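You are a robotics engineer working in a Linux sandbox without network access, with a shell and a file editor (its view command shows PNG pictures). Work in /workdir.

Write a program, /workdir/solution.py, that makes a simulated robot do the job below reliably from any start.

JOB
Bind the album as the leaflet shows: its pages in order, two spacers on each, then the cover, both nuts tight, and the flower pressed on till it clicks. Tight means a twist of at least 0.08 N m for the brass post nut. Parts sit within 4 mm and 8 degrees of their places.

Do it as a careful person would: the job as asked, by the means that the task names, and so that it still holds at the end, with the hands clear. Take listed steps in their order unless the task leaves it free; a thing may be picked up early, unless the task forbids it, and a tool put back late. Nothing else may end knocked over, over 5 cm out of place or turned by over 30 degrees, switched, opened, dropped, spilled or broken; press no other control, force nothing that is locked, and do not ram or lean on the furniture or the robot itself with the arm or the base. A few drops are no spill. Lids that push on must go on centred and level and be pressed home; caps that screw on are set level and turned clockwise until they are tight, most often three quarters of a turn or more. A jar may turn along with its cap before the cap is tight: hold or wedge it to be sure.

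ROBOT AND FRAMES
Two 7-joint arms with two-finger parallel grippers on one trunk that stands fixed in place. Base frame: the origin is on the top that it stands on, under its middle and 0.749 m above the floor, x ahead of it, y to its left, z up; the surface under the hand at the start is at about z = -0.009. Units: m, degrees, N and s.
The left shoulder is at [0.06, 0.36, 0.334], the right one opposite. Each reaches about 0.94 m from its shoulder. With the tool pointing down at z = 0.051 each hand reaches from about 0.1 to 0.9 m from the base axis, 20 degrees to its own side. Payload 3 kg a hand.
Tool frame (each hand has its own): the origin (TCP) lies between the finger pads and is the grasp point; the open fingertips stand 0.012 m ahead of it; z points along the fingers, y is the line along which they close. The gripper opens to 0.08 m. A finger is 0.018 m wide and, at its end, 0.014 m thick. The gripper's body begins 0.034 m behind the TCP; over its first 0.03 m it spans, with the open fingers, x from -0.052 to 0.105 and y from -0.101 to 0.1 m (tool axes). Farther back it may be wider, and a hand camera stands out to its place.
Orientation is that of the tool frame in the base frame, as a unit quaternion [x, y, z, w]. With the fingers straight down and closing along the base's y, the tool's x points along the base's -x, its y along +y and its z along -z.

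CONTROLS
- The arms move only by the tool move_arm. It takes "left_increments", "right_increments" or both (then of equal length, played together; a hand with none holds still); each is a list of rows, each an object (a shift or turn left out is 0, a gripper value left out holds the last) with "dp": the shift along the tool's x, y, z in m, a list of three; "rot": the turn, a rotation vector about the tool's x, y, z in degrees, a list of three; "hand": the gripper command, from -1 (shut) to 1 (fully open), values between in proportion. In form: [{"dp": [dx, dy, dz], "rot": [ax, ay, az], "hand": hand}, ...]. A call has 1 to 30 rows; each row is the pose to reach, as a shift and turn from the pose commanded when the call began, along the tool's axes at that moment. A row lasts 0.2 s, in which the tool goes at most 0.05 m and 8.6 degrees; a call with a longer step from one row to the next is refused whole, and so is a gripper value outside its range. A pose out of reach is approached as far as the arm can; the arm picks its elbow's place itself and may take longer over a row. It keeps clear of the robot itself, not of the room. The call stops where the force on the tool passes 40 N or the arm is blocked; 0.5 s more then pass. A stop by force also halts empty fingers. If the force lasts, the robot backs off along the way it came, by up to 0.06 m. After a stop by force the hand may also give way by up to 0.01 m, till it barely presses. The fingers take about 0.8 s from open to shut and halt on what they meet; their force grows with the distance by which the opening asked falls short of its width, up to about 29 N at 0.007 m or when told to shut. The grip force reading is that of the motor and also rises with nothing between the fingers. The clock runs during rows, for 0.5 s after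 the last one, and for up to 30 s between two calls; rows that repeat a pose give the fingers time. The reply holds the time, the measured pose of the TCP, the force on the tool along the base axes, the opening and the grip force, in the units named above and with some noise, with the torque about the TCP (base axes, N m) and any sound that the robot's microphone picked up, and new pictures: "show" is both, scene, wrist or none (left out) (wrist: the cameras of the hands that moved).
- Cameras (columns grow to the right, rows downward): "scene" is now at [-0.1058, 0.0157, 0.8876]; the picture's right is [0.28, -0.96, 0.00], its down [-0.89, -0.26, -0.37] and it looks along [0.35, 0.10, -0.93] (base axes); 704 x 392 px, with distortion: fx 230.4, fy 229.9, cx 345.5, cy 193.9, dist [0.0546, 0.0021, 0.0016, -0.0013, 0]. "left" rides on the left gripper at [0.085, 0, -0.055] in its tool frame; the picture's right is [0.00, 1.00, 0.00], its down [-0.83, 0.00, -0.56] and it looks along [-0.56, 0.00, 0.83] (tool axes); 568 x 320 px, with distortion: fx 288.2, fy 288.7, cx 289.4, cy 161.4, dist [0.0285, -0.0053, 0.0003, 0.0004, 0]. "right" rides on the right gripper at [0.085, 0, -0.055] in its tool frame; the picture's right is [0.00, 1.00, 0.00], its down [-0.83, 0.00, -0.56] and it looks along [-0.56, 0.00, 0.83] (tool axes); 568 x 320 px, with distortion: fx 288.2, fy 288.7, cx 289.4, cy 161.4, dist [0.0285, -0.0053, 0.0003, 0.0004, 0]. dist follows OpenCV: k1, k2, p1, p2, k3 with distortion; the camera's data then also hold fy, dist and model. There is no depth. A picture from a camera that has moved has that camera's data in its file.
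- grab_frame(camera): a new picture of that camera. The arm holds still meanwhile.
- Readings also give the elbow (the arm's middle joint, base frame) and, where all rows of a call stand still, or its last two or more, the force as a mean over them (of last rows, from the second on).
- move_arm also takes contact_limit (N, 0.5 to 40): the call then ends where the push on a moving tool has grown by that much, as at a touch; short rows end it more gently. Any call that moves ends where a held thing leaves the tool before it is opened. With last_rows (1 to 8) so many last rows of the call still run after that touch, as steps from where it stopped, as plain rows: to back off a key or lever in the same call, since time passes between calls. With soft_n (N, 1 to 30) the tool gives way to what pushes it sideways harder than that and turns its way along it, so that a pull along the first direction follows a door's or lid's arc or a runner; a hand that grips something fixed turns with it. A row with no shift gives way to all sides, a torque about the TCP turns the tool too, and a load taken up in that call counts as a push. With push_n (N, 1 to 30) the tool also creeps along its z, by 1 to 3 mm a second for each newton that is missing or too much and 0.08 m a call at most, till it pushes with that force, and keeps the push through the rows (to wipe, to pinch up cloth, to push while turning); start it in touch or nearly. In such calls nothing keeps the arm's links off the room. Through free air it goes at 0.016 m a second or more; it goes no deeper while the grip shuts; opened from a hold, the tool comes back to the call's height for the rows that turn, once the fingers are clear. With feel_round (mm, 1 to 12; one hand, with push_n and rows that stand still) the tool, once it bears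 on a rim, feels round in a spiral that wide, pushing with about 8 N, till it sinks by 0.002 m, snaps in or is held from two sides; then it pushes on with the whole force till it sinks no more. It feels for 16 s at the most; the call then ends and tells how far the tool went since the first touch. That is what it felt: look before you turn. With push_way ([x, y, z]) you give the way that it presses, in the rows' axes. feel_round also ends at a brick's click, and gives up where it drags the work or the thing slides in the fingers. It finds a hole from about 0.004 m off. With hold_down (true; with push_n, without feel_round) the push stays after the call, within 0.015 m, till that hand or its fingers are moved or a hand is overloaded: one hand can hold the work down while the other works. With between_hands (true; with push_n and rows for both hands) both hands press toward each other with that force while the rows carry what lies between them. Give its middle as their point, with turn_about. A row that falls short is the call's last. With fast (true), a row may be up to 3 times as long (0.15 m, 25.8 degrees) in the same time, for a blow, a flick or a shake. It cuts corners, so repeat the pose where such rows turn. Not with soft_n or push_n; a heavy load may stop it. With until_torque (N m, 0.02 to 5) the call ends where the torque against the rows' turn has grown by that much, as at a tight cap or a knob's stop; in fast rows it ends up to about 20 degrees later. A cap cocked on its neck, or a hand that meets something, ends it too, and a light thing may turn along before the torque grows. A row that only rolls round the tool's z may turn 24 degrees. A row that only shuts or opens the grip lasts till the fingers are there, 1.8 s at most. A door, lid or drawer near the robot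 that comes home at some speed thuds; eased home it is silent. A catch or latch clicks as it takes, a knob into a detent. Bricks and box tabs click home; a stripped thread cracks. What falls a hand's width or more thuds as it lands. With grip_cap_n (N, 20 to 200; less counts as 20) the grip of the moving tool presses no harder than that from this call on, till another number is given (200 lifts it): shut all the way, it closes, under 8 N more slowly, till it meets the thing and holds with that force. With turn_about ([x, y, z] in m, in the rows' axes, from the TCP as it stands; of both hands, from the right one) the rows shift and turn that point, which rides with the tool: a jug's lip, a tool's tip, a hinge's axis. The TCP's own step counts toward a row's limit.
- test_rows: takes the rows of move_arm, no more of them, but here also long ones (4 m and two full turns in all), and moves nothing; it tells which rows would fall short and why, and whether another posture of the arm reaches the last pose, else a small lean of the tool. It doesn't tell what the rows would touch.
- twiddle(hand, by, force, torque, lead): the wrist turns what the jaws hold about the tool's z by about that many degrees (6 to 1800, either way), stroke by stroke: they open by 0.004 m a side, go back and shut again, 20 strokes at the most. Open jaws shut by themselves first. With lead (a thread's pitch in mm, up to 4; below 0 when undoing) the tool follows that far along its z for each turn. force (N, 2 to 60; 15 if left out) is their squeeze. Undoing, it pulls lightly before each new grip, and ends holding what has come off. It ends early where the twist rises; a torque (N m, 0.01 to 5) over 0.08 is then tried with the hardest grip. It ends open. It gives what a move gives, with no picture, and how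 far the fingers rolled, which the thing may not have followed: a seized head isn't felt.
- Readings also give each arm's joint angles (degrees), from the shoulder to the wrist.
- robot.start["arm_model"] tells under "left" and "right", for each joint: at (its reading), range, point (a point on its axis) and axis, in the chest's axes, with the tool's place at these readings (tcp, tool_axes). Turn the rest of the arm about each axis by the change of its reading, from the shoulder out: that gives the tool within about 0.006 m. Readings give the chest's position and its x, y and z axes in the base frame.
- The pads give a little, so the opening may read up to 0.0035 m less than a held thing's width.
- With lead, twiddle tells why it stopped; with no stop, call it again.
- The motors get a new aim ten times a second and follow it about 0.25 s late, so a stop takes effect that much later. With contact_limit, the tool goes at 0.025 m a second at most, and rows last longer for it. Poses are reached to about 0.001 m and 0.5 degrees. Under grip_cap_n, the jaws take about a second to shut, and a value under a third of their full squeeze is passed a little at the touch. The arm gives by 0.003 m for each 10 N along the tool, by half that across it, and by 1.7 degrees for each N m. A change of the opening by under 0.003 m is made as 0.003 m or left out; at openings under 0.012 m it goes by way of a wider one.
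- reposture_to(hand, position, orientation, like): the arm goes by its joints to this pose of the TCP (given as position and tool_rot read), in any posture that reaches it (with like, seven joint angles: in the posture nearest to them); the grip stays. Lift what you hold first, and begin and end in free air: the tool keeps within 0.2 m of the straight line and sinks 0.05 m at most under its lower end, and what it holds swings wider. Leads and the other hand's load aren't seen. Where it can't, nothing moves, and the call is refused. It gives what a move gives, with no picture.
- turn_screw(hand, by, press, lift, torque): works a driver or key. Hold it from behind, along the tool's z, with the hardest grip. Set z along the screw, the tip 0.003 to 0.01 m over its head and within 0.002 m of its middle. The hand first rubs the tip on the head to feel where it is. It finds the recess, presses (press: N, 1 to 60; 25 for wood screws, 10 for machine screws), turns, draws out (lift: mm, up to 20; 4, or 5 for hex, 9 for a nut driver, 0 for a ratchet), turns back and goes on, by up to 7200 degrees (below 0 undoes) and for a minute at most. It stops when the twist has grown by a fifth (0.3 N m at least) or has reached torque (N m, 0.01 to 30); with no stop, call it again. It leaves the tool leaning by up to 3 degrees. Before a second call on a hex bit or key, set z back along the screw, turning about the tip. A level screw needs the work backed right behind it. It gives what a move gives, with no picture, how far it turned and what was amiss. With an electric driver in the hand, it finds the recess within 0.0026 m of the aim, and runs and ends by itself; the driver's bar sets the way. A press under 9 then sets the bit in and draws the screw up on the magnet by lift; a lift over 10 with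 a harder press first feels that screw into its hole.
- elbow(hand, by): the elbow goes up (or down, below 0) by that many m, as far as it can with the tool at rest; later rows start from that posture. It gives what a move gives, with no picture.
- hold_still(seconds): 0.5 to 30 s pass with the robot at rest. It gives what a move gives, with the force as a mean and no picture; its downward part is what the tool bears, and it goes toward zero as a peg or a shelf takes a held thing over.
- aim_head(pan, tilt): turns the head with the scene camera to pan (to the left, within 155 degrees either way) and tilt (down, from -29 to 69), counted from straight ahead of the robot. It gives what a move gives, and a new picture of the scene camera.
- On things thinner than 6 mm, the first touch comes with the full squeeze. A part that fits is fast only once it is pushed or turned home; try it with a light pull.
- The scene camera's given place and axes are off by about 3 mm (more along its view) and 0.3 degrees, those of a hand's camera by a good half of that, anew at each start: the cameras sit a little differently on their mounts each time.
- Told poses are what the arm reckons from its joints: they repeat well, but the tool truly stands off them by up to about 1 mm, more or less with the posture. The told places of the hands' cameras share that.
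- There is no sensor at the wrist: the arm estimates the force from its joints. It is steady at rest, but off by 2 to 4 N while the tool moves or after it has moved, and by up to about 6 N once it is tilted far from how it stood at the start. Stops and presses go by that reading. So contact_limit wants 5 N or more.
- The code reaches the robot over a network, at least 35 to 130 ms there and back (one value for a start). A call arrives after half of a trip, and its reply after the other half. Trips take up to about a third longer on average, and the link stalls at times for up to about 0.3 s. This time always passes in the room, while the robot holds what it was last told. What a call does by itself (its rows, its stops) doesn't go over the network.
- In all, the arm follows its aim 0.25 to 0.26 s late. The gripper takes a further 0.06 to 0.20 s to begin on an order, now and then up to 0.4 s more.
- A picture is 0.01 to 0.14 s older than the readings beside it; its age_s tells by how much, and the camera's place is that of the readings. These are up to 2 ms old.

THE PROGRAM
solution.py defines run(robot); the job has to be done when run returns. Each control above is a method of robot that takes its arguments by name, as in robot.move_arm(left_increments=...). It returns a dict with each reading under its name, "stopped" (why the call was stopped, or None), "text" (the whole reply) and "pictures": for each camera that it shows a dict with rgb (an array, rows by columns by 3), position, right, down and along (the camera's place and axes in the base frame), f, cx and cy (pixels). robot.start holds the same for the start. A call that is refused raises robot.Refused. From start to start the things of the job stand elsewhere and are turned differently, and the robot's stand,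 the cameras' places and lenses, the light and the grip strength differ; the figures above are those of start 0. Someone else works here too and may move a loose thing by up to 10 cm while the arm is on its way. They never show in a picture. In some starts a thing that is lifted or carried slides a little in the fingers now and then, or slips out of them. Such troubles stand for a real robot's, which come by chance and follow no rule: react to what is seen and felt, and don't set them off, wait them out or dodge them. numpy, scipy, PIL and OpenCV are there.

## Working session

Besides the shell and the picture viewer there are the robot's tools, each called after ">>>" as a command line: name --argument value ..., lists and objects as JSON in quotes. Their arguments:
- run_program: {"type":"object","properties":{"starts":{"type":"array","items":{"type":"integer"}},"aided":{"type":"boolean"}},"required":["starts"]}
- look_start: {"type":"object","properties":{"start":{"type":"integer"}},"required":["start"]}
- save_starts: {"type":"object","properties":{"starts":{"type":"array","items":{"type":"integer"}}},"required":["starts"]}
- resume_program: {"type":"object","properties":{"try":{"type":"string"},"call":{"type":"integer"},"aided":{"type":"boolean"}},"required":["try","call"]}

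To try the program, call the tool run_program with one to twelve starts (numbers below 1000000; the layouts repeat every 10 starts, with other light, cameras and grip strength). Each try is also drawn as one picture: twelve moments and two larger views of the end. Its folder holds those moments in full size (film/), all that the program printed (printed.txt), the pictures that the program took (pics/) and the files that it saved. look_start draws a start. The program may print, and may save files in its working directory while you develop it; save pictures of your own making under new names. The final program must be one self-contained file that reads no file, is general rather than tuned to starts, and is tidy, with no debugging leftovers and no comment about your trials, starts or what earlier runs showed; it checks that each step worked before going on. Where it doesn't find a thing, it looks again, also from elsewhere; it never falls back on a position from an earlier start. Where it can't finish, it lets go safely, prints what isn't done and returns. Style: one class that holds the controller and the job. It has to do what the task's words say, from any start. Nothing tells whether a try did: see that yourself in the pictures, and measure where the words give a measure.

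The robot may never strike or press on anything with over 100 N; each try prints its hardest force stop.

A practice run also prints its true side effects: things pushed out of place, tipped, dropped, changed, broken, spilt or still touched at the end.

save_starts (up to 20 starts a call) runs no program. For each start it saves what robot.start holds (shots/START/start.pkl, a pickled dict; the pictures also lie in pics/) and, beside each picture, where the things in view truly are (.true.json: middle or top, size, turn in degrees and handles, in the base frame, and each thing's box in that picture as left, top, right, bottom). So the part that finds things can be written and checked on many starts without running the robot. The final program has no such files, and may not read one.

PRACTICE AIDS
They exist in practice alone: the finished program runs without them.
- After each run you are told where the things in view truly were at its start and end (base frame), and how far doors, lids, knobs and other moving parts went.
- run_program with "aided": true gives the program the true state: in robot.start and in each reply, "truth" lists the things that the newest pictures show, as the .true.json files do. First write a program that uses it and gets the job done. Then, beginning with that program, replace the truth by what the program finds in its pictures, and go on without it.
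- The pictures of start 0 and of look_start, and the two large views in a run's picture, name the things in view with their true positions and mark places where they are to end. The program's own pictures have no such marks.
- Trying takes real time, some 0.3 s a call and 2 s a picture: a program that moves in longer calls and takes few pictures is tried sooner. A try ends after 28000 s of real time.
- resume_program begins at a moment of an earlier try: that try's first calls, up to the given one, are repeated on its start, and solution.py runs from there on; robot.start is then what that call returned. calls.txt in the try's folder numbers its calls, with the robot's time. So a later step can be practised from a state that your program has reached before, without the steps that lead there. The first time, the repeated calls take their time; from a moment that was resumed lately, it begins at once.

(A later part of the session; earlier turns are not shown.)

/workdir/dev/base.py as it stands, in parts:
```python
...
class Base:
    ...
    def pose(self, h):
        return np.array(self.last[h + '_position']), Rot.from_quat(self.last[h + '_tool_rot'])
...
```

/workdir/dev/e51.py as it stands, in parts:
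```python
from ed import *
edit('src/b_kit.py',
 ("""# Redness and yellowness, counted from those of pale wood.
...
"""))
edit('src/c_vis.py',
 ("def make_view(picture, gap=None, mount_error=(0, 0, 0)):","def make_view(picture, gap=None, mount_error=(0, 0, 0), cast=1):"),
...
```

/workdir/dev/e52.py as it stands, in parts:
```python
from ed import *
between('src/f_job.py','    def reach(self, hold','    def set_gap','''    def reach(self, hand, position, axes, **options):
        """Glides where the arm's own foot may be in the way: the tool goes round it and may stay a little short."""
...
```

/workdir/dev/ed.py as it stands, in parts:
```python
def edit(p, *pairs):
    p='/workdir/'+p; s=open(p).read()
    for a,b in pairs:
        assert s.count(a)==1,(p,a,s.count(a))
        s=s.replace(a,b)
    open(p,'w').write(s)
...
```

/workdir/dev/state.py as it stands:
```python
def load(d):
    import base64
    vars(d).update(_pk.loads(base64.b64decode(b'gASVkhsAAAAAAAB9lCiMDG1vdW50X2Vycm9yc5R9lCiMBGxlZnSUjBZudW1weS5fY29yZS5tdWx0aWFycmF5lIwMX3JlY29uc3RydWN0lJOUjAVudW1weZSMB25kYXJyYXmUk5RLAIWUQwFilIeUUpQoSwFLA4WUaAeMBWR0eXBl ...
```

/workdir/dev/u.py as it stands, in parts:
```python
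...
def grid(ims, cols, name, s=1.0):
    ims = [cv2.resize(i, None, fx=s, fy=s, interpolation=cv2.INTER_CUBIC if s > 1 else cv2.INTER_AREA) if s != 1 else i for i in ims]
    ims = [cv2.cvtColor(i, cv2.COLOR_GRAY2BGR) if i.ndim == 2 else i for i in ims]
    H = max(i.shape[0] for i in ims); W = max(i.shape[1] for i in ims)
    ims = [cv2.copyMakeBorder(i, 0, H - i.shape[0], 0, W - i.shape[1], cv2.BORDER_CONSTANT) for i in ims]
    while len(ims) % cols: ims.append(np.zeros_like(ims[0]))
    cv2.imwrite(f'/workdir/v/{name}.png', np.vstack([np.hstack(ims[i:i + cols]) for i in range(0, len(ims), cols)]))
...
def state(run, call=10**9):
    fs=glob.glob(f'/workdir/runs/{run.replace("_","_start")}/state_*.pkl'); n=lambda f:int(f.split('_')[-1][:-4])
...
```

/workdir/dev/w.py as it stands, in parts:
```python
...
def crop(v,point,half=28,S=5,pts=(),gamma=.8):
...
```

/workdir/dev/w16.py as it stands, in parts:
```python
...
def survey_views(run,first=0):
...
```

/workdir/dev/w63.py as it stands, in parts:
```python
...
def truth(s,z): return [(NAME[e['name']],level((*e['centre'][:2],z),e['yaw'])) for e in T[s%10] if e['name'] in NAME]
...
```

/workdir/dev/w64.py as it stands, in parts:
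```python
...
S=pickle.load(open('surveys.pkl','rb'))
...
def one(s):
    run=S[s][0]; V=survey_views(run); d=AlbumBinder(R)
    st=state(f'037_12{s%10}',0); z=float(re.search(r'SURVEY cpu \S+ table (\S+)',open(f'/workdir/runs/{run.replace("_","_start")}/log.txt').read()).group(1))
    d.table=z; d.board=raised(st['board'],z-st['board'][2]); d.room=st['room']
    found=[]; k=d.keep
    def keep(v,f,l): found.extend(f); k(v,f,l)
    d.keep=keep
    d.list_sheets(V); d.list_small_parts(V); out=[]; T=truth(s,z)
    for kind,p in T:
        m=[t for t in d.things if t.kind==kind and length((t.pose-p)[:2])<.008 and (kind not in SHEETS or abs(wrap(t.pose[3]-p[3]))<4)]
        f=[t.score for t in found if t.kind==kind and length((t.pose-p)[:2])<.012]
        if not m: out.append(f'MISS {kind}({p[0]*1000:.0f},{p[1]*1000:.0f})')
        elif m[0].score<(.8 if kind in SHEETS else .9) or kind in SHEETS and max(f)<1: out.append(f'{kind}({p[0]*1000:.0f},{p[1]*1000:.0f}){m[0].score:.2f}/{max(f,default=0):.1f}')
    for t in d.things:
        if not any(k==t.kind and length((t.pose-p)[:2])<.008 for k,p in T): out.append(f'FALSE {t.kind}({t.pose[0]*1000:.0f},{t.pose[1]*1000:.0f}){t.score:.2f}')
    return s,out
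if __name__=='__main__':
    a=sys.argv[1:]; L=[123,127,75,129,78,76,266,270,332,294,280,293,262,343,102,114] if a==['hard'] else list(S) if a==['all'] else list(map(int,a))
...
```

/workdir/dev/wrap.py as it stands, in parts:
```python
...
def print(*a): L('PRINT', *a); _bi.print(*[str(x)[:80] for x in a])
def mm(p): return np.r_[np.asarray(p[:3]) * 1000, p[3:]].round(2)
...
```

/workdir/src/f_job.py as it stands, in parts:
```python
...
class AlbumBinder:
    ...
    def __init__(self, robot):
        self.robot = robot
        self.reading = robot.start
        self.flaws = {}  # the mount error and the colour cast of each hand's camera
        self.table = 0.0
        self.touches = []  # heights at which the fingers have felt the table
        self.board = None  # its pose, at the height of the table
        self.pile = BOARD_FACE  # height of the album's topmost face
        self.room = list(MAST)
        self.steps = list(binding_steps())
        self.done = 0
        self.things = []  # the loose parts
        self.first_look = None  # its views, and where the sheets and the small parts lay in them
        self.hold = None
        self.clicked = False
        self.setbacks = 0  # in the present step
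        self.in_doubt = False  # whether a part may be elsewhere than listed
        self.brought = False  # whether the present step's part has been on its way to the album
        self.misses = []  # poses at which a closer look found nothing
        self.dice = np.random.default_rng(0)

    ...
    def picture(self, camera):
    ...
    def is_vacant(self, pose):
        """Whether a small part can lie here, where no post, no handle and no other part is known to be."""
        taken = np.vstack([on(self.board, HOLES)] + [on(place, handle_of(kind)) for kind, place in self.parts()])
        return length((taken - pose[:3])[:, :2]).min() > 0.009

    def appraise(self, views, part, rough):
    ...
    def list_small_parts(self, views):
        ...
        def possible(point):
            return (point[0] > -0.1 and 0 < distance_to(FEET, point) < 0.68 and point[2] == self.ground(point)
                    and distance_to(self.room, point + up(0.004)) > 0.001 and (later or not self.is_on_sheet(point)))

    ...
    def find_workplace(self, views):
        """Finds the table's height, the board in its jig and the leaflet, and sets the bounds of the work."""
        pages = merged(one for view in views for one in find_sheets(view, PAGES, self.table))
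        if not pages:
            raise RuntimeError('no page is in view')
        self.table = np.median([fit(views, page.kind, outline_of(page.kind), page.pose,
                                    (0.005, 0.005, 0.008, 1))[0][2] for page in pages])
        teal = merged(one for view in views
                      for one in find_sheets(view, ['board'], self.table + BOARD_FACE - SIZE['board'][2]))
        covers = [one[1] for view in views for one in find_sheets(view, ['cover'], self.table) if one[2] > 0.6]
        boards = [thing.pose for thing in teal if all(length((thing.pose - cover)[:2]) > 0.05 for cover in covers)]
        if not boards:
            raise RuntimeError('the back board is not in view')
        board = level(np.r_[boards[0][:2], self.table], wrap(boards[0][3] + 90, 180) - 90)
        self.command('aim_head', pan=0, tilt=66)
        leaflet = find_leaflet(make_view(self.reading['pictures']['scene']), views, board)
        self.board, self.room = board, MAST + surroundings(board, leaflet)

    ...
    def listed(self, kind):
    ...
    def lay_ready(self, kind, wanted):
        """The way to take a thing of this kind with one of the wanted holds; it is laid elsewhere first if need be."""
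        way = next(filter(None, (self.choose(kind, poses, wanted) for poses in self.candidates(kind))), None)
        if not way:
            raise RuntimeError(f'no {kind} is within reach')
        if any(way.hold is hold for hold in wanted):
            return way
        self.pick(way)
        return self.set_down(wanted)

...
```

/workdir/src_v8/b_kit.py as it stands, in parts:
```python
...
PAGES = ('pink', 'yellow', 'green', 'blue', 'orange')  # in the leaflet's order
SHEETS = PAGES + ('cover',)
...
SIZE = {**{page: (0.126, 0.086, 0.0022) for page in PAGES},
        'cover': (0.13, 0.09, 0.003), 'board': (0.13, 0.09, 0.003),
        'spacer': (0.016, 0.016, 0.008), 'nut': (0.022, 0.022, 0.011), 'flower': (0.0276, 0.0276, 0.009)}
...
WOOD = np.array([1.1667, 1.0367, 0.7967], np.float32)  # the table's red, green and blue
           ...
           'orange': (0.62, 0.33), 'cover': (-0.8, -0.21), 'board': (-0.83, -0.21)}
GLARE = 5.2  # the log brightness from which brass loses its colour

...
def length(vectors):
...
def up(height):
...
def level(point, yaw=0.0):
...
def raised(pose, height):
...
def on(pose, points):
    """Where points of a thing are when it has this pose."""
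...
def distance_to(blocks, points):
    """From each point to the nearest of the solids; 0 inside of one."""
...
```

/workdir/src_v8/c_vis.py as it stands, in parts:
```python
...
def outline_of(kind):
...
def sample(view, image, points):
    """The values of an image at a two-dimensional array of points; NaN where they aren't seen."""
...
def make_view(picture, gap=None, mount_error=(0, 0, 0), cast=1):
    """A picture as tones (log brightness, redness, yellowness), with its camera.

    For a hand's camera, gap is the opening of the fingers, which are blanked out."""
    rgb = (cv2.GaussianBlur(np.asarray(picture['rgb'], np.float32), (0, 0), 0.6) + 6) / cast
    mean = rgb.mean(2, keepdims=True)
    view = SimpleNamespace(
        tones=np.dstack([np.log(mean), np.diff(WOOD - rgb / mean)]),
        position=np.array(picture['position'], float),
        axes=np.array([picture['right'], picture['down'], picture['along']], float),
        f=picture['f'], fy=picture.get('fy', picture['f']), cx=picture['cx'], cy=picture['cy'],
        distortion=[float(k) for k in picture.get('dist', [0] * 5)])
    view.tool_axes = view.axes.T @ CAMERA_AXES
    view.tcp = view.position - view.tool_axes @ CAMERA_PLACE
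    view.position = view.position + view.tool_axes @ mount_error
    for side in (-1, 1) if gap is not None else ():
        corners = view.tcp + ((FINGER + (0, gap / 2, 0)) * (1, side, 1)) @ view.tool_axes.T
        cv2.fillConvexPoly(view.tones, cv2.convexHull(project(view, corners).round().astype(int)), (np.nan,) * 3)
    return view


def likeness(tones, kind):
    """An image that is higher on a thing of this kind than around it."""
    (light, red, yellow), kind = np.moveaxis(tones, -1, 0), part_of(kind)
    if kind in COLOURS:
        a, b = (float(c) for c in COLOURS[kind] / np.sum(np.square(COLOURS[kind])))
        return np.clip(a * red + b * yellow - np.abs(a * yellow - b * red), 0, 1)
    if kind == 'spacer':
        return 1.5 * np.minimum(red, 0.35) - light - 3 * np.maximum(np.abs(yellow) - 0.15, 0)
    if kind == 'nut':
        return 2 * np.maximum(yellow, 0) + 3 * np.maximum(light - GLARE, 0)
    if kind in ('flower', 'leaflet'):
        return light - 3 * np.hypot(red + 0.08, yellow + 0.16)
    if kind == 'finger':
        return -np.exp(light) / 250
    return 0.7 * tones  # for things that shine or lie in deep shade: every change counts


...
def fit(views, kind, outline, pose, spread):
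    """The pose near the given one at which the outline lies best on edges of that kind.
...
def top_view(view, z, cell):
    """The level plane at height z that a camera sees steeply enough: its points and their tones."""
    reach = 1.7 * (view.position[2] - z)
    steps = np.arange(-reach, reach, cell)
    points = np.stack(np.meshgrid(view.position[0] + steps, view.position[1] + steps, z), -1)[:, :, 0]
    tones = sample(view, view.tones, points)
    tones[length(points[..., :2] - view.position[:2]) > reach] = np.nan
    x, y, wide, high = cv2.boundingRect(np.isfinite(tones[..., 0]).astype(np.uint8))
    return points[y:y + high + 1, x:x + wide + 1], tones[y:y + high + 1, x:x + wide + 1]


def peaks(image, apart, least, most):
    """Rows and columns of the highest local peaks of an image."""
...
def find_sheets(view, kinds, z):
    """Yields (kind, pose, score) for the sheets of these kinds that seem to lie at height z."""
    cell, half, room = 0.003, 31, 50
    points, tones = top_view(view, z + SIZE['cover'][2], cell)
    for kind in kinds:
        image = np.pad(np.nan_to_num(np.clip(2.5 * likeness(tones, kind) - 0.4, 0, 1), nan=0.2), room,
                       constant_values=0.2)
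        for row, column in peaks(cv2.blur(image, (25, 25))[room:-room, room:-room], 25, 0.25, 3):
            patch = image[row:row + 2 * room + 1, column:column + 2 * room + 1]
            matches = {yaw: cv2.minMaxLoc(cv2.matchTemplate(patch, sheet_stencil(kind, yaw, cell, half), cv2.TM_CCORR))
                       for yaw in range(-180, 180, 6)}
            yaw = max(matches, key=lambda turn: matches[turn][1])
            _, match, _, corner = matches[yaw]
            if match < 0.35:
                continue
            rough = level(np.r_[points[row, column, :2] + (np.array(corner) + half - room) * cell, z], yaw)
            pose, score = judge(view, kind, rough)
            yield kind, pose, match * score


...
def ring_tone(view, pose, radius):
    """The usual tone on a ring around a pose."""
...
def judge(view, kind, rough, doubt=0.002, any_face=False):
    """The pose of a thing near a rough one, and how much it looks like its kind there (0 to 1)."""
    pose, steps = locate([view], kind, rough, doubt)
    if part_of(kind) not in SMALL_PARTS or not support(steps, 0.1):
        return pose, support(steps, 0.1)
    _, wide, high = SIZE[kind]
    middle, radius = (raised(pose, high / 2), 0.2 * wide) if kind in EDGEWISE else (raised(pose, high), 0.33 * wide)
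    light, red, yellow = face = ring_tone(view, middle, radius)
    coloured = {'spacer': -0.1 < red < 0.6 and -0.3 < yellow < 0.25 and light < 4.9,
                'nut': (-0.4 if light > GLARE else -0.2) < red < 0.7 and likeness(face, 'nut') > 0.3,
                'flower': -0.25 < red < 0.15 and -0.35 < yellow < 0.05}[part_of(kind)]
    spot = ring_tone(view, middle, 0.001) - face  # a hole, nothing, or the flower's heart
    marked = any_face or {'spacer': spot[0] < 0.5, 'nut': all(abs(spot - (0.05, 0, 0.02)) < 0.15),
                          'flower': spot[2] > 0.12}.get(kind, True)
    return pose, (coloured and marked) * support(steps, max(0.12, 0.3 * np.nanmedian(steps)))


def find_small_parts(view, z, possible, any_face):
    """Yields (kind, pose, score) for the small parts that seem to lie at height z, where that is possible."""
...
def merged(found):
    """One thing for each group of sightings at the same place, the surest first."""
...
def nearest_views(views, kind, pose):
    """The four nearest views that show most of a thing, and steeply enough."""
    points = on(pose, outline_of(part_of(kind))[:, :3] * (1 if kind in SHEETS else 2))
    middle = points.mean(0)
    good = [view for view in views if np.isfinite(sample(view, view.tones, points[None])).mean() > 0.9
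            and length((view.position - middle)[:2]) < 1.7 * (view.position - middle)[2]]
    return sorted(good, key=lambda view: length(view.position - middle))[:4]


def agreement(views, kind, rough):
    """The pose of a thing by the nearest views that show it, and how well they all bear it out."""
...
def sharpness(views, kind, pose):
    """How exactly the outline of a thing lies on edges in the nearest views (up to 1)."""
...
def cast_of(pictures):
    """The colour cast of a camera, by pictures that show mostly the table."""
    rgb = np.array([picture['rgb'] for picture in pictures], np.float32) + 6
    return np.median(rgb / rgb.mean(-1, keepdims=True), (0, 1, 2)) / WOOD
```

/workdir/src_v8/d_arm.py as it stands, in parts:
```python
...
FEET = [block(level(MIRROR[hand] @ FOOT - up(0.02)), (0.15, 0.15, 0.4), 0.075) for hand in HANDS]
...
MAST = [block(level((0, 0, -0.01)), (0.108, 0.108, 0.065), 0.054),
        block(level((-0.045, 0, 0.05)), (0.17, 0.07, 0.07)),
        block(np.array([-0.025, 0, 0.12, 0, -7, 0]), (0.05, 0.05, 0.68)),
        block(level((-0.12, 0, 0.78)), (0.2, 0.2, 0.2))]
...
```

```bash
cd /workdir/dev; python - <<'E'
from ed import *
edit('src/c_vis.py',('''    """The colour cast of a camera, by pictures that show mostly the table."""
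    rgb = np.array([picture['rgb'] for picture in pictures], np.float32) + 6
    return np.median(rgb / rgb.mean(-1, keepdims=True), (0, 1, 2)) / WOOD
''','''    """The colour cast of a camera, by pictures that show mostly the table, where they aren't overexposed."""
    rgb = np.array([picture['rgb'] for picture in pictures], np.float32)
    rgb = rgb[rgb.max(-1) < 250] + 6
    return np.median(rgb / rgb.mean(-1, keepdims=True), 0) / WOOD
'''))
E
cat > w65.py <<'E'
from w64 import *
def get(s):
    run=S[s][0]; V=survey_views(run); out=[]
    z=float(re.search(r'SURVEY cpu \S+ table (\S+)',open(f'/workdir/runs/{run.replace("_","_start")}/log.txt').read()).group(1))
    for k,p in truth(s,z):
        if k not in SHEETS: continue
        for v in nearest_views(V,k,p):
            f=lambda P:np.nanmedian(sample(v,v.tones,on(p,P)[None])[0],0)
            out.append((s,k,f([(-.052,y,.002) for y in np.linspace(-.015,.015,9)]),f([(x,y,.002) for x in np.linspace(.035,.058,7) for y in np.linspace(.02,.038,7)]),f([(x,y,0) for x in (-.04,0,.04) for y in (-.052,.052)])))
    return out
if __name__=='__main__':
    D=sum(mp.Pool(2).map(get,list(S)),[]); pickle.dump(D,open('tones.pkl','wb'))
    B=[0,4.5,4.8,5,5.1,5.2,5.3,5.36,5.42,5.48,6]
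    for name,X in [('wood',[d[4] for d in D])]+[(k+n,[d[i] for d in D if d[1]==k]) for k in ('pink','yellow','orange','green') for i,n in ((2,' s'),(3,' p'))]:
        X=np.array(X); print(name,end=': ')
        for a,b in zip(B,B[1:]):
            m=X[(X[:,0]>=a)&(X[:,0]<b)]
            if len(m): print(f'[{a}] {np.median(m[:,1]):.2f},{np.median(m[:,2]):.2f}'+(f'±{m[:,1].std():.2f},{m[:,2].std():.2f}' if name=='wood' else '')+f'({len(m)})',end=' ')
        print()
    for s in (123,280,127): 
        P=[v.pic for v in survey_views(S[s][0])]; print(s,cast_of(P[:6]),cast_of(P[6:]))
E
time OMP_NUM_THREADS=1 python w65.py
```

```text
wood: [0] 0.01,0.03±0.03,0.02(4) [4.5] 0.01,0.03±0.02,0.02(135) [4.8] 0.00,0.01±0.01,0.02(562) [5] -0.00,0.00±0.01,0.02(384) [5.1] -0.00,0.00±0.01,0.02(226) [5.2] 0.00,0.00±0.01,0.02(121) [5.3] 0.00,0.01±0.02,0.02(41) [5.36] -0.04,0.01±0.03,0.02(25) [5.42] -0.11,-0.00±0.03,0.02(9) [5.48] -0.14,-0.03±0.03,0.03(5) 
pink s: [0] 0.41,-0.34(1) [4.5] 0.40,-0.34(21) [4.8] 0.36,-0.33(70) [5] 0.34,-0.32(46) [5.1] 0.34,-0.31(36) [5.2] 0.33,-0.31(29) [5.3] 0.26,-0.31(5) [5.36] 0.09,-0.30(1) [5.42] 0.11,-0.29(1) 
pink p: [0] 0.37,-0.33(1) [4.5] 0.33,-0.31(15) [4.8] 0.31,-0.31(51) [5] 0.28,-0.31(45) [5.1] 0.28,-0.31(42) [5.2] 0.27,-0.31(32) [5.3] 0.22,-0.29(15) [5.36] 0.15,-0.28(9) 
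yellow s: [0] 0.13,0.68(2) [4.5] 0.11,0.68(42) [4.8] 0.10,0.65(88) [5] 0.10,0.63(34) [5.1] 0.10,0.63(27) [5.2] -0.04,0.56(12) [5.3] -0.14,0.53(1) [5.36] -0.19,0.32(1) [5.42] -0.19,0.17(2) 
yellow p: [4.5] 0.06,0.49(8) [4.8] 0.06,0.49(65) [5] 0.05,0.47(54) [5.1] 0.05,0.47(40) [5.2] 0.01,0.44(26) [5.3] -0.12,0.44(10) [5.36] -0.16,0.32(3) [5.42] -0.19,0.16(3) 
orange s: [0] 0.71,0.33(16) [4.5] 0.63,0.33(138) [4.8] 0.60,0.33(77) [5] 0.52,0.33(19) [5.1] 0.38,0.27(11) 
orange p: [0] 0.43,0.18(2) [4.5] 0.37,0.16(35) [4.8] 0.36,0.16(118) [5] 0.35,0.15(58) [5.1] 0.33,0.15(26) [5.2] 0.18,0.15(17) [5.3] 0.02,0.11(5) 
green s: [0] -0.79,0.55(194) [4.5] -0.74,0.50(90) [4.8] -0.71,0.46(9) [5] -0.69,0.44(1) 
green p: [0] -0.79,0.53(132) [4.5] -0.73,0.47(144) [4.8] -0.69,0.44(17) [5.1] -0.70,0.45(1) 
123 [1.046 0.971 0.969] [0.992 0.985 1.026]
280 [0.987 1.005 1.011] [1.05  0.992 0.935]
127 [1.044 0.991 0.947] [1.051 0.997 0.926]
real	0m36.143s
user	1m0.657s
sys	0m3.307s
```

```bash
cd /workdir/dev; python - <<'E'
from ed import *
edit('src/c_vis.py',
('''    """A picture as tones (log brightness, redness, yellowness), with its camera.
''','''    """A picture as tones (log brightness, redness, yellowness, log brightness all around), with its camera.
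'''),
('''    view = SimpleNamespace(
        tones=np.dstack([np.log(mean), np.diff(WOOD - rgb / mean)]),''','''    around = cv2.medianBlur(np.minimum(mean, 255).astype(np.uint8), 151).astype(np.float32)
    view = SimpleNamespace(
        tones=np.dstack([np.log(mean), np.diff(WOOD - rgb / mean), np.log(around)]),'''),
('''    (light, red, yellow), kind = np''','''    (light, red, yellow, around), kind = np'''),
('''        return np.clip(a * red + b * yellow - np''','''        lost_red = np.clip(2 * (light - GLARE) + red + yellow / 2, 0, 0.2)  # at most, by overexposure
        yellow = yellow + 8 * np.maximum(light - GLARE - 0.1, 0) * np.maximum(yellow, 0)
        red = red + np.clip(a / b * yellow - red, 0, lost_red)
        return np.clip(a * red + b * yellow - np'''),
("3 * np.maximum(light - GLARE, 0)\n","3 * np.maximum(light - np.maximum(around, GLARE), 0)\n"),
("    return 0.7 * tones  #","    return 0.7 * tones[..., :3]  #"),
("    light, red, yellow = face =","    light, red, yellow, around = face ="),
("and light < 4.9,","and light < max(4.9, around - 0.3),"),
("all(abs(spot - (0.05, 0, 0.02)) < 0.15)","all(abs(spot - (0.05, 0, 0.02, 0)) < 0.15)"))
edit('src/b_kit.py',("# the log brightness from which brass loses its colour","# the log brightness from which things lose their colour"))
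edit('src/f_job.py',('''where no post, no handle and no other part is known to be."""''','''where nothing else is known to be."""'''),
("        return length((taken - pose[:3])[:, :2]).min() > 0.009\n","        return length((taken - pose[:3])[:, :2]).min() > 0.009 and distance_to(MAST, pose[:3]) > 0.004\n"),
('''        if not way:
            raise RuntimeError(f'no {kind} is within reach')''','''        if not way:
            self.misses += self.listed(kind)
            raise RuntimeError(f'no {kind} is within reach')'''),
("# poses at which a closer look found nothing","# poses from which nothing could be taken"))
E
time OMP_NUM_THREADS=1 python w64.py hard; python - <<'E'
import pickle
t=pickle.load(open('/workdir/dev/truth.pkl','rb'))
for L in range(10): print(L,[sum(n in e['name'] for e in t[L]) for n in ('page','spacer','nut','white flower')],end='; ')
E
```

```text
123 MISS nut(209,-126) MISS nut(257,-171)
127 yellow(240,325)0.70/1.0 orange(185,151)0.75/0.4
129 FALSE flower(206,-542)1.00
78 MISS nut(273,-556) FALSE nut(261,588)0.99
76 orange(207,606)0.92/0.4
266 MISS spacer(137,280) FALSE spacer(51,261)0.91
294 spacer(286,-20)0.72/8.0 spacer(300,89)0.75/5.0
343 nut(257,-171)0.90/3.8
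done
0 [5, 10, 2, 1]; 1 [6, 11, 2, 1]; 2 [5, 10, 2, 1]; 3 [5, 10, 2, 1]; 4 [5, 10, 2, 1]; 5 [5, 10, 2, 1]; 6 [5, 10, 2, 1]; 7 [5, 10, 2, 1]; 8 [5, 10, 2, 1]; 9 [5, 10, 2, 0]; 
real	3m10.143s
user	6m9.149s
sys	0m1.864s
```

```bash
cd /workdir/dev; cat > w66.py <<'E'
from w64 import *
ims=[]
for a in sys.argv[1:]:
    s,k,x,y=a.split(':'); s=int(s); run=S[s][0]; V=survey_views(run)
    z=float(re.search(r'SURVEY cpu \S+ table (\S+)',open(f'/workdir/runs/{run.replace("_","_start")}/log.txt').read()).group(1))
    P=level((float(x)/1000,float(y)/1000,z)); q,sc=agreement(V,k,P); print(a,'agreement %.2f sharp %.2f'%(sc,sharpness(V,k,q)),mm(q-P)[:3])
    near=nearest_views(V,k,P); H=SIZE[k][2]
    for v in (near+near[-1:]*4)[:4]: ims.append(crop(v,P[:3],21,4,gamma=1))
    for v in near:
        p,sc=judge(v,k,q,.0007); f=ring_tone(v,raised(p,H),.33*SIZE[k][0])
        found=[round(x[2],2) for x in find_small_parts(v,P[2],lambda q:length((q-P[:3])[:2])<.015,False) if x[0]==k]
        print('   ',round(sc,2),f.round(2),(ring_tone(v,raised(p,H),.001)-f).round(2)[:3],found)
grid(ims,8,'a')
E
OMP_NUM_THREADS=1 python w66.py 123:nut:209:-126 123:nut:257:-171 78:nut:273:-556 78:nut:261:588 294:spacer:286:-20 294:spacer:300:89 266:spacer:51:261
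```

```text
123:nut:209:-126 agreement 0.67 sharp 0.43 [-0.    0.58  0.89]
    1.0 [ 5.49 -0.14  0.05  5.4 ] [ 0.   -0.   -0.02] [1.0]
    1.0 [ 5.55 -0.14 -0.17  5.45] [ 0.01  0.   -0.03] [1.0]
    1.0 [ 5.32 -0.12  0.39  5.33] [-0.   -0.01  0.04] [1.0]
    0.0 [ 5.56 -0.14 -0.18  5.54] [ 0.01  0.   -0.02] [0.0]
123:nut:257:-171 agreement 0.59 sharp 0.46 [-0.33  0.05  0.47]
    1.0 [ 5.41 -0.14  0.29  5.43] [ 0.   -0.    0.01] [1.0]
    0.0 [ 5.56 -0.14 -0.2   5.53] [ 0. -0. -0.] []
    1.0 [5.16 0.12 0.38 5.34] [-0.    0.01  0.05] [1.0]
78:nut:273:-556 agreement 0.97 sharp 0.73 [-1.41  0.73  2.03]
    1.0 [ 5.49 -0.14 -0.19  5.12] [-0.   -0.   -0.01] [1.0]
    1.0 [5.24 0.03 0.28 5.08] [-0.    0.01  0.03] [1.0]
    0.9 [ 5.46 -0.13 -0.19  5.24] [ 0.   -0.01 -0.02] [0.9]
78:nut:261:588 agreement 0.99 sharp 0.68 [ 0.44  0.28 16.21]
    1.0 [4.78 0.08 0.43 4.99] [0.14 0.   0.02] [1.0]
    1.0 [4.62 0.13 0.51 4.96] [ 0.16 -0.03  0.01] [1.0]
    1.0 [4.62 0.1  0.46 4.97] [ 0.1  -0.01  0.01] [1.0]
294:spacer:286:-20 agreement 1.00 sharp 0.95 [ 1.46 -0.74 -8.05]
    1.0 [ 4.09  0.19 -0.01  4.84] [-0.14 -0.04  0.01] [1.0]
    1.0 [4.11 0.18 0.   4.91] [-0.84  0.14 -0.02] [1.0]
    1.0 [ 4.14  0.17 -0.02  4.91] [-0.63  0.1   0.08] [1.0]
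    1.0 [ 4.17  0.18 -0.01  4.93] [-0.95  0.2  -0.06] [1.0]
294:spacer:300:89 agreement 1.00 sharp 0.90 [ 0.47  0.23 -5.73]
    1.0 [3.95 0.23 0.02 4.88] [-0.3  -0.07  0.  ] [1.0]
    1.0 [4.03 0.18 0.01 4.91] [-0.46  0.02 -0.  ] [1.0]
    1.0 [ 4.37  0.12 -0.06  5.07] [-0.83  0.11  0.07] [1.0]
    1.0 [4.13 0.17 0.   4.93] [-0.96  0.26  0.  ] [1.0]
266:spacer:51:261 agreement 0.91 sharp 0.50 [ 0.34 -0.12  7.02]
    1.0 [ 3.81  0.01 -0.01  4.57] [-0.6  -0.05 -0.  ] []
    0.93 [ 3.9  -0.04 -0.09  4.77] [-0.04  0.01  0.01] [0.93]
```

View /workdir/v/a.png

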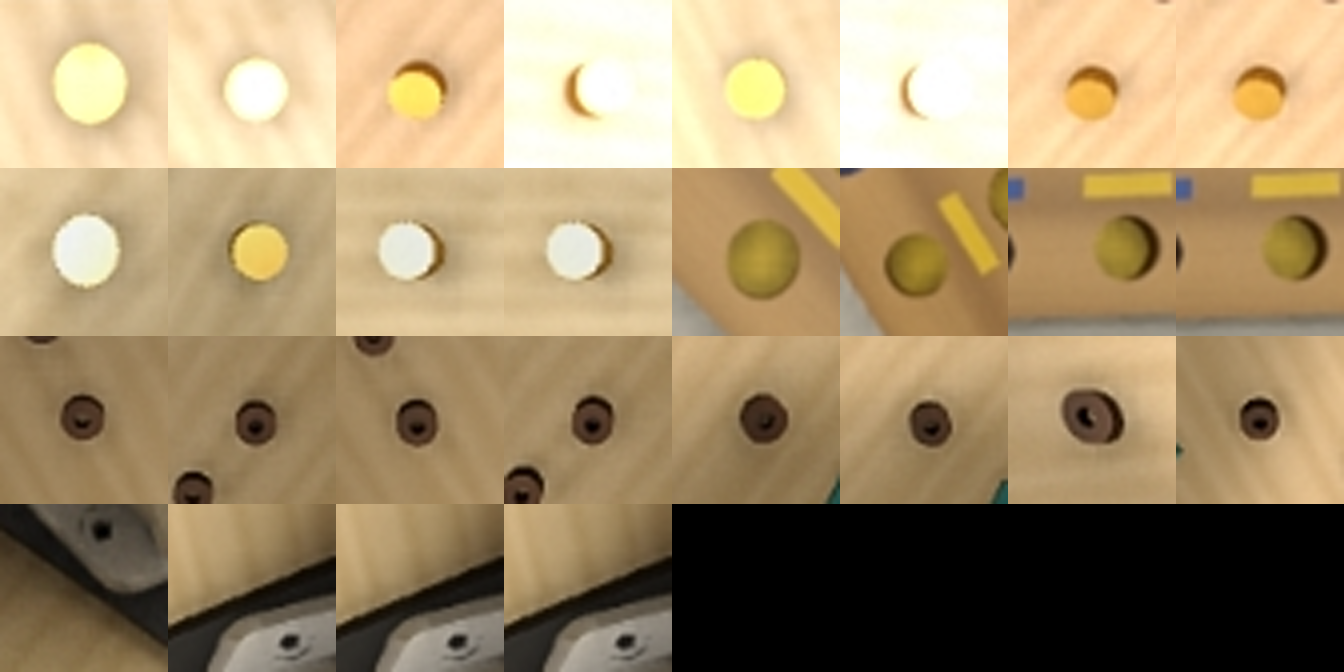

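```bash
cd /workdir; for r in 047_294 026_78 047_266 037_127; do grep "^SURVEY cpu" runs/${r/_/_start}/log.txt | head -2 | cut -c1-250; done; python - <<'E'
import pickle
t=pickle.load(open('/workdir/dev/truth.pkl','rb'))
print([(e['name'],e['centre'],e['size']) for e in t[8] if abs(e['centre'][1]-.588)<.07])
E
```

```text
SURVEY cpu 45.0 table 0.0014142185580748488 board [350.13 239.68   1.41 -89.81   0.     0.  ] {'left': array([ 0.302, -2.195,  0.653,  1.04 ,  0.991,  0.952]), 'right': array([-0.38 ,  0.543,  0.428,  1.048,  0.996,  0.935])}
SURVEY cpu 62.8 table -0.006659056301523088 board [ 340.26 -150.69   -6.66  -88.      0.      0.  ] {'left': array([ 0.15, -0.85,  0.11]), 'right': array([ 3.19,  0.79, -4.99])}
SURVEY cpu 62.8 table -0.006659056301523088 board [ 342.3  -151.65   -6.66  -87.79    0.      0.  ] {'left': array([ 0.58, -0.82, -0.25]), 'right': array([ 3.19,  0.79, -4.97])}
SURVEY cpu 44.2 table -0.007405721747386915 board [367.2  435.87  -7.41 -91.41   0.     0.  ] {'left': array([ 2.054, -0.705, -1.649,  1.013,  0.997,  0.981]), 'right': array([-0.228,  0.691,  0.144,  1.006,  1.002,  0.987])}
SURVEY cpu 46.7 table 0.0010161835102006644 board [325.85 149.68   1.02 -86.51   0.     0.  ] {'left': array([-1.58 , -0.605,  2.879,  1.004,  0.996,  0.981]), 'right': array([ 0.368,  0.606, -1.343,  1.05 ,  0.998,  0.929])}
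SURVEY cpu 99.8 table -0.00034999999999999853 board [326.26 149.84  -0.35 -86.42   0.     0.  ] {'left': array([-1.923, -0.623,  2.963,  1.021,  0.994,  0.971]), 'right': array([ 0.955,  0.586, -1.825,  1.048,  0.999,  0.931])}
[('pink ink refill', [0.084, 0.648, 0.03], [0.022, 0.022, 0.06]), ('yellow dauber', [0.023, 0.645, 0.026], [0.028, 0.028, 0.052]), ('yellow ink refill', [0.087, 0.584, 0.03], [0.022, 0.022, 0.06]), ('blue dauber', [0.026, 0.581, 0.026], [0.028, 0.028, 0.052]), ('oak ink caddy', [0.208, 0.589, 0.011], [0.17, 0.158, 0.022])]
```

```bash
cd /workdir/dev; python - <<'E'
from ed import *
edit('src/c_vis.py',
('''    """The four nearest views that show most of a thing, and steeply enough."""''','''    """The four nearest views that show most of a thing, steeply enough and if possible out of the glare."""'''),
('''    return sorted(good, key=''','''    good = [view for view in good if np.nanmean(sample(view, view.tones, points[None])[..., 3]) < WHITE] or good
    return sorted(good, key='''))
edit('src/b_kit.py',("GLARE = 5.2  # the log brightness from which things lose their colour","GLARE, WHITE = 5.2, 5.5  # the log brightness from which things lose their colour, and at which it is gone"))
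edit('dev/w64.py',("d.room=st['room']","d.room=MAST+[(m+up(z-st['board'][2]-.002),*r) for m,*r in st['room'][len(MAST):]]"))
E
cat > w67.py <<'E'
from w64 import *
ims=[]
for a in sys.argv[1:]:
    s,k=a.split(':'); s=int(s); run=S[s][0]; V=survey_views(run)
    z=float(re.search(r'SURVEY cpu \S+ table (\S+)',open(f'/workdir/runs/{run.replace("_","_start")}/log.txt').read()).group(1))
    P=dict(truth(s,z))[k]; print(a,'agree %.2f'%agreement(V,k,P)[1],end=' ')
    for v in nearest_views(V,k,P):
        print([round(x[2],2) for x in find_sheets(v,[k],z) if length((x[1]-P)[:2])<.02],'judge %.2f'%judge(v,k,P)[1],end='; ')
    print()
    v=nearest_views(V,k,P)[0]; ims.append(crop(v,P[:3],56,2,gamma=1))
    v.pic=dict(rgb=np.dstack([(255*np.nan_to_num(likeness(v.tones,k))).astype(np.uint8)]*3)); ims.append(crop(v,P[:3],56,2,gamma=1))
grid(ims,6,'a')
E
OMP_NUM_THREADS=1 python w67.py 127:orange 127:yellow 76:orange 293:yellow 293:orange 107:orange
```

```text
127:orange agree 0.75 [] judge 0.78; [] judge 0.67; [0.38] judge 0.90; 
127:yellow agree 0.70 [0.5, 0.5] judge 0.94; [0.26] judge 0.67; [] judge 0.54; 
76:orange agree 0.92 [] judge 0.96; [0.39] judge 0.93; 
293:yellow agree 1.00 [0.79, 0.79] judge 1.00; [0.79, 0.79] judge 1.00; 
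293:orange agree 0.97 [0.44] judge 0.94; [0.59, 0.59] judge 0.98; [0.5, 0.5] judge 0.95; [] judge 0.95; 
107:orange agree 0.97 [] judge 0.98; [0.64, 0.64] judge 0.95; [0.59, 0.59] judge 0.96; 
```

View /workdir/v/a.png

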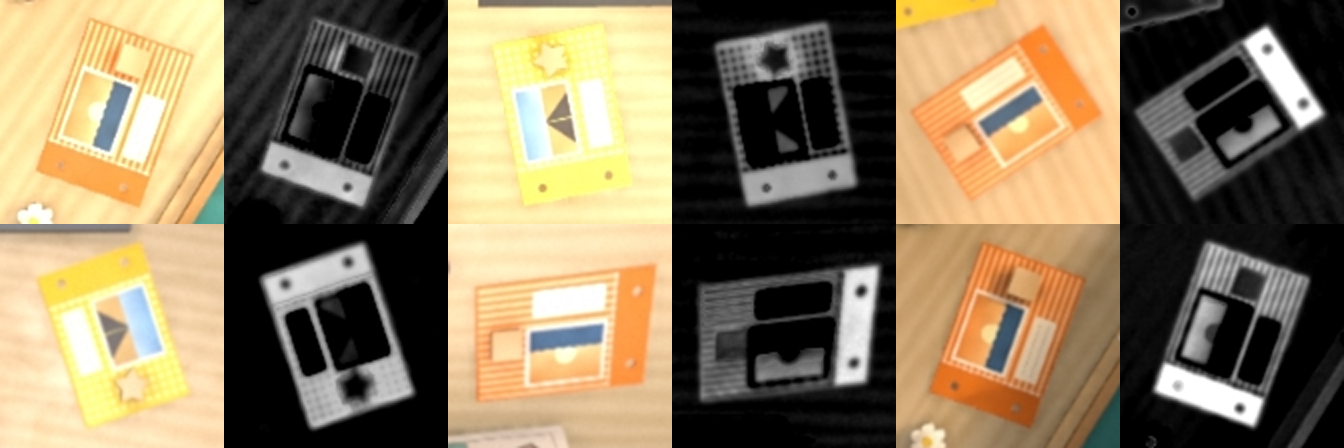

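```bash
cd /workdir/dev; python - <<'E'
from ed import *
edit('src/c_vis.py',
('''        image = np.pad(np.nan_to_num(np.clip(2.5 * likeness(tones, kind) - 0.4, 0, 1), nan=0.2), room,
                       constant_values=0.2)
        for row, column in peaks(cv2.blur(image, (25, 25))[room:-room, room:-room], 25, 0.25, 3):
''','''        image = np.pad(np.nan_to_num(np.clip(3 * likeness(tones, kind) - 0.3, 0, 1), nan=0.2), room,
                       constant_values=0.2)
        for row, column in peaks(cv2.blur(image, (25, 25))[room:-room, room:-room], 25, 0.22, 5):
'''),
("            if match < 0.35:","            if match < 0.3:"),
("            yield kind, pose, match * score\n","            yield kind, pose, np.sqrt(match) * score ** 2\n"),
("    tones[length(points[..., :2] - view.position[:2]) > reach] = np.nan\n","    tones[(length(points[..., :2] - view.position[:2]) > reach) | (points[..., 0] < -0.1)] = np.nan\n"),
('''    """The level plane at height z that a camera sees steeply enough: its points and their tones."""''','''    """The plane at height z before the robot, as far as a camera sees it steeply: its points and their tones."""'''))
edit('src/f_job.py',("(point[0] > -0.1 and 0 < distance_to(FEET","(0 < distance_to(FEET"))
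E
OMP_NUM_THREADS=1 python w67.py 127:orange 127:yellow 76:orange 293:yellow 293:orange 107:orange; (OMP_NUM_THREADS=1 nohup python w64.py all > /tmp/all.txt 2>&1 &)
```

```text
127:orange agree 0.75 [0.42] judge 0.78; [0.27] judge 0.67; [0.57, 0.57] judge 0.90; 
127:yellow agree 0.70 [0.7, 0.7] judge 0.94; [0.32, 0.32] judge 0.67; [0.19, 0.19] judge 0.54; 
76:orange agree 0.92 [] judge 0.96; [0.63, 0.63] judge 0.93; 
293:yellow agree 1.00 [0.89, 0.89] judge 1.00; [0.89, 0.89] judge 1.00; 
293:orange agree 0.97 [0.67, 0.67] judge 0.94; [0.8, 0.8] judge 0.98; [0.71, 0.71] judge 0.95; [] judge 0.95; 
107:orange agree 0.97 [0.83, 0.83] judge 0.98; [0.77, 0.77] judge 0.95; [0.78, 0.78] judge 0.96; 
```

```bash
sleep 570; cat /tmp/all.txt
```

```text
39 FALSE flower(204,-542)1.00
46 MISS spacer(137,280) FALSE spacer(35,261)0.73
59 FALSE flower(205,-540)1.00
66 MISS spacer(137,280) FALSE spacer(35,264)0.76
69 FALSE flower(206,-542)1.00
```

```bash
for i in $(seq 57); do grep -q done /tmp/all.txt && break; sleep 10; done; cat /tmp/all.txt
```

```text
39 FALSE flower(204,-542)1.00
46 MISS spacer(137,280) FALSE spacer(35,261)0.73
59 FALSE flower(205,-540)1.00
66 MISS spacer(137,280) FALSE spacer(35,264)0.76
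69 FALSE flower(206,-542)1.00
79 nut(276,-351)0.74/3.0 FALSE flower(206,-541)1.00
109 FALSE flower(206,-540)1.00
122 spacer(73,-14)0.89/2.0
126 MISS spacer(137,280) FALSE spacer(48,261)0.81
127 yellow(240,325)0.70/1.4 orange(185,151)0.75/2.0
129 FALSE flower(206,-542)1.00
136 nut(162,4)0.72/3.8 MISS spacer(137,280)
256 MISS spacer(137,280) spacer(299,93)0.88/5.0 spacer(262,199)0.79/3.0
```

```bash
cd /workdir/dev; for i in $(seq 30); do grep -q done /tmp/all.txt && break; sleep 10; done; tail -n +14 /tmp/all.txt; OMP_NUM_THREADS=1 python w66.py 79:nut:276:-351 136:nut:162:4 256:spacer:299:93 256:spacer:262:199
```

```text
266 MISS spacer(137,280) FALSE spacer(51,261)0.91
294 spacer(286,-20)0.72/8.0 spacer(300,89)0.75/5.0
343 nut(257,-171)0.90/3.8
done
79:nut:276:-351 agreement 0.74 sharp 0.66 [-0.06  0.41 -0.18]
    1.0 [ 5.45 -0.1   0.01  5.06] [ 0.01 -0.01 -0.01] [1.0]
    1.0 [5.22 0.1  0.3  5.06] [0.   0.02 0.04] [1.0]
    1.0 [5.08 0.12 0.36 5.08] [0.   0.02 0.04] [1.0]
    0.0 [4.57 0.19 0.35 4.89] [-0.13  0.06  0.17] [0.0]
136:nut:162:4 agreement 0.72 sharp 0.48 [-0.05 -0.9  -3.37]
    1.0 [ 5.45 -0.14 -0.12  5.05] [ 0.02 -0.01 -0.02] [1.0]
    0.93 [ 5.43 -0.14 -0.11  5.02] [ 0.02 -0.01 -0.03] [0.8]
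    0.57 [ 5.39 -0.13 -0.02  5.01] [ 0.01 -0.01 -0.01] [0.57]
    0.63 [ 5.46 -0.14 -0.07  5.04] [ 0.01 -0.01 -0.  ] [0.67]
256:spacer:299:93 agreement 1.00 sharp 0.77 [-1.53  0.62 -7.52]
    1.0 [ 3.63  0.1  -0.05  4.56] [ 0.01 -0.08  0.02] [1.0]
    1.0 [ 3.63  0.1  -0.04  4.62] [-0.34 -0.04 -0.03] [1.0]
    1.0 [ 3.76  0.05 -0.12  4.56] [-0.78  0.07  0.07] [1.0]
    1.0 [ 3.94  0.14 -0.01  4.84] [-0.24  0.03 -0.02] [1.0]
256:spacer:262:199 agreement 1.00 sharp 0.73 [-1.17 -0.28 -8.14]
    1.0 [ 4.1   0.05 -0.08  4.69] [-0.02 -0.04 -0.02] [1.0]
    1.0 [ 3.96  0.03 -0.09  4.6 ] [-0.29 -0.   -0.  ] [1.0]
    1.0 [4.03 0.17 0.03 4.83] [-0.59  0.19  0.04] [1.0]
```

```bash
cd /workdir/dev; cat > w68.py <<'E'
from w64 import *
def get(s):
    run=S[s][0]; V=survey_views(run)
    z=float(re.search(r'SURVEY cpu \S+ table (\S+)',open(f'/workdir/runs/{run.replace("_","_start")}/log.txt').read()).group(1))
    B=state(f'037_12{s%10}',0)['board']; Tr=dict(truth(s,z)); C=Tr['cover']
    c=[one for v in V for one in find_sheets(v,['cover'],z)]
    teal=merged(one for v in V for one in find_sheets(v,['board'],z+.006))
    at=lambda P,L:max([x[2] for x in L if length((x[1]-P)[:2])<.05],default=0)
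    tl=[(t.kind,t.pose,t.score) for t in teal]
    oth=max([t.score for t in teal if min(length((t.pose-B)[:2]),length((t.pose-C)[:2]))>.05],default=0)
    pages=merged(one for v in V for one in find_sheets(v,PAGES,0.))
    false=sum(length((t.pose-Tr[t.kind])[:2])>.03 for t in pages)
    tab=np.median([fit(V,p.kind,outline_of(p.kind),p.pose,(.005,.005,.008,1))[0][2] for p in pages])
    return s,at(B,c),at(C,c),at(B,tl),oth,len(pages)-false,false,(tab-z)*1000
if __name__=='__main__':
    X=np.array(mp.Pool(2).map(get,list(S)[::2]+[123,127,293,256]))
    print(X[:,1:].min(0),X[:,1:].max(0)); print(X[X[:,6]>0][:,[0,5,6,7]].T)
E
time OMP_NUM_THREADS=1 python w68.py
```

```text
Still running in the background as job /tmp/bash_jobs.1000/ed237c5a8ed9 (pid 17159).
```

```bash
cat /tmp/bash_jobs.1000/ed237c5a8ed9/std*
```

```text
real	10m22.579s
user	19m13.644s
sys	0m2.554s
[ 0.077  0.936  7.461  0.     5.     0.    -1.704] [ 0.697  0.963 13.855  1.221  5.     1.     0.476]
[[132.    123.   ]
 [  5.      5.   ]
 [  1.      1.   ]
 [ -0.211  -0.091]]
```

```bash
cd /workdir; python - <<'E'
import sys; sys.path.insert(0,'dev')
from ed import *
edit('src/f_job.py',("['cover'], self.table) if one[2] > 0.6]","['cover'], self.table) if one[2] > 0.82]"))
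E
./mk.sh dev; cp -r src src_v9
```

```text
1662 solution.py
```

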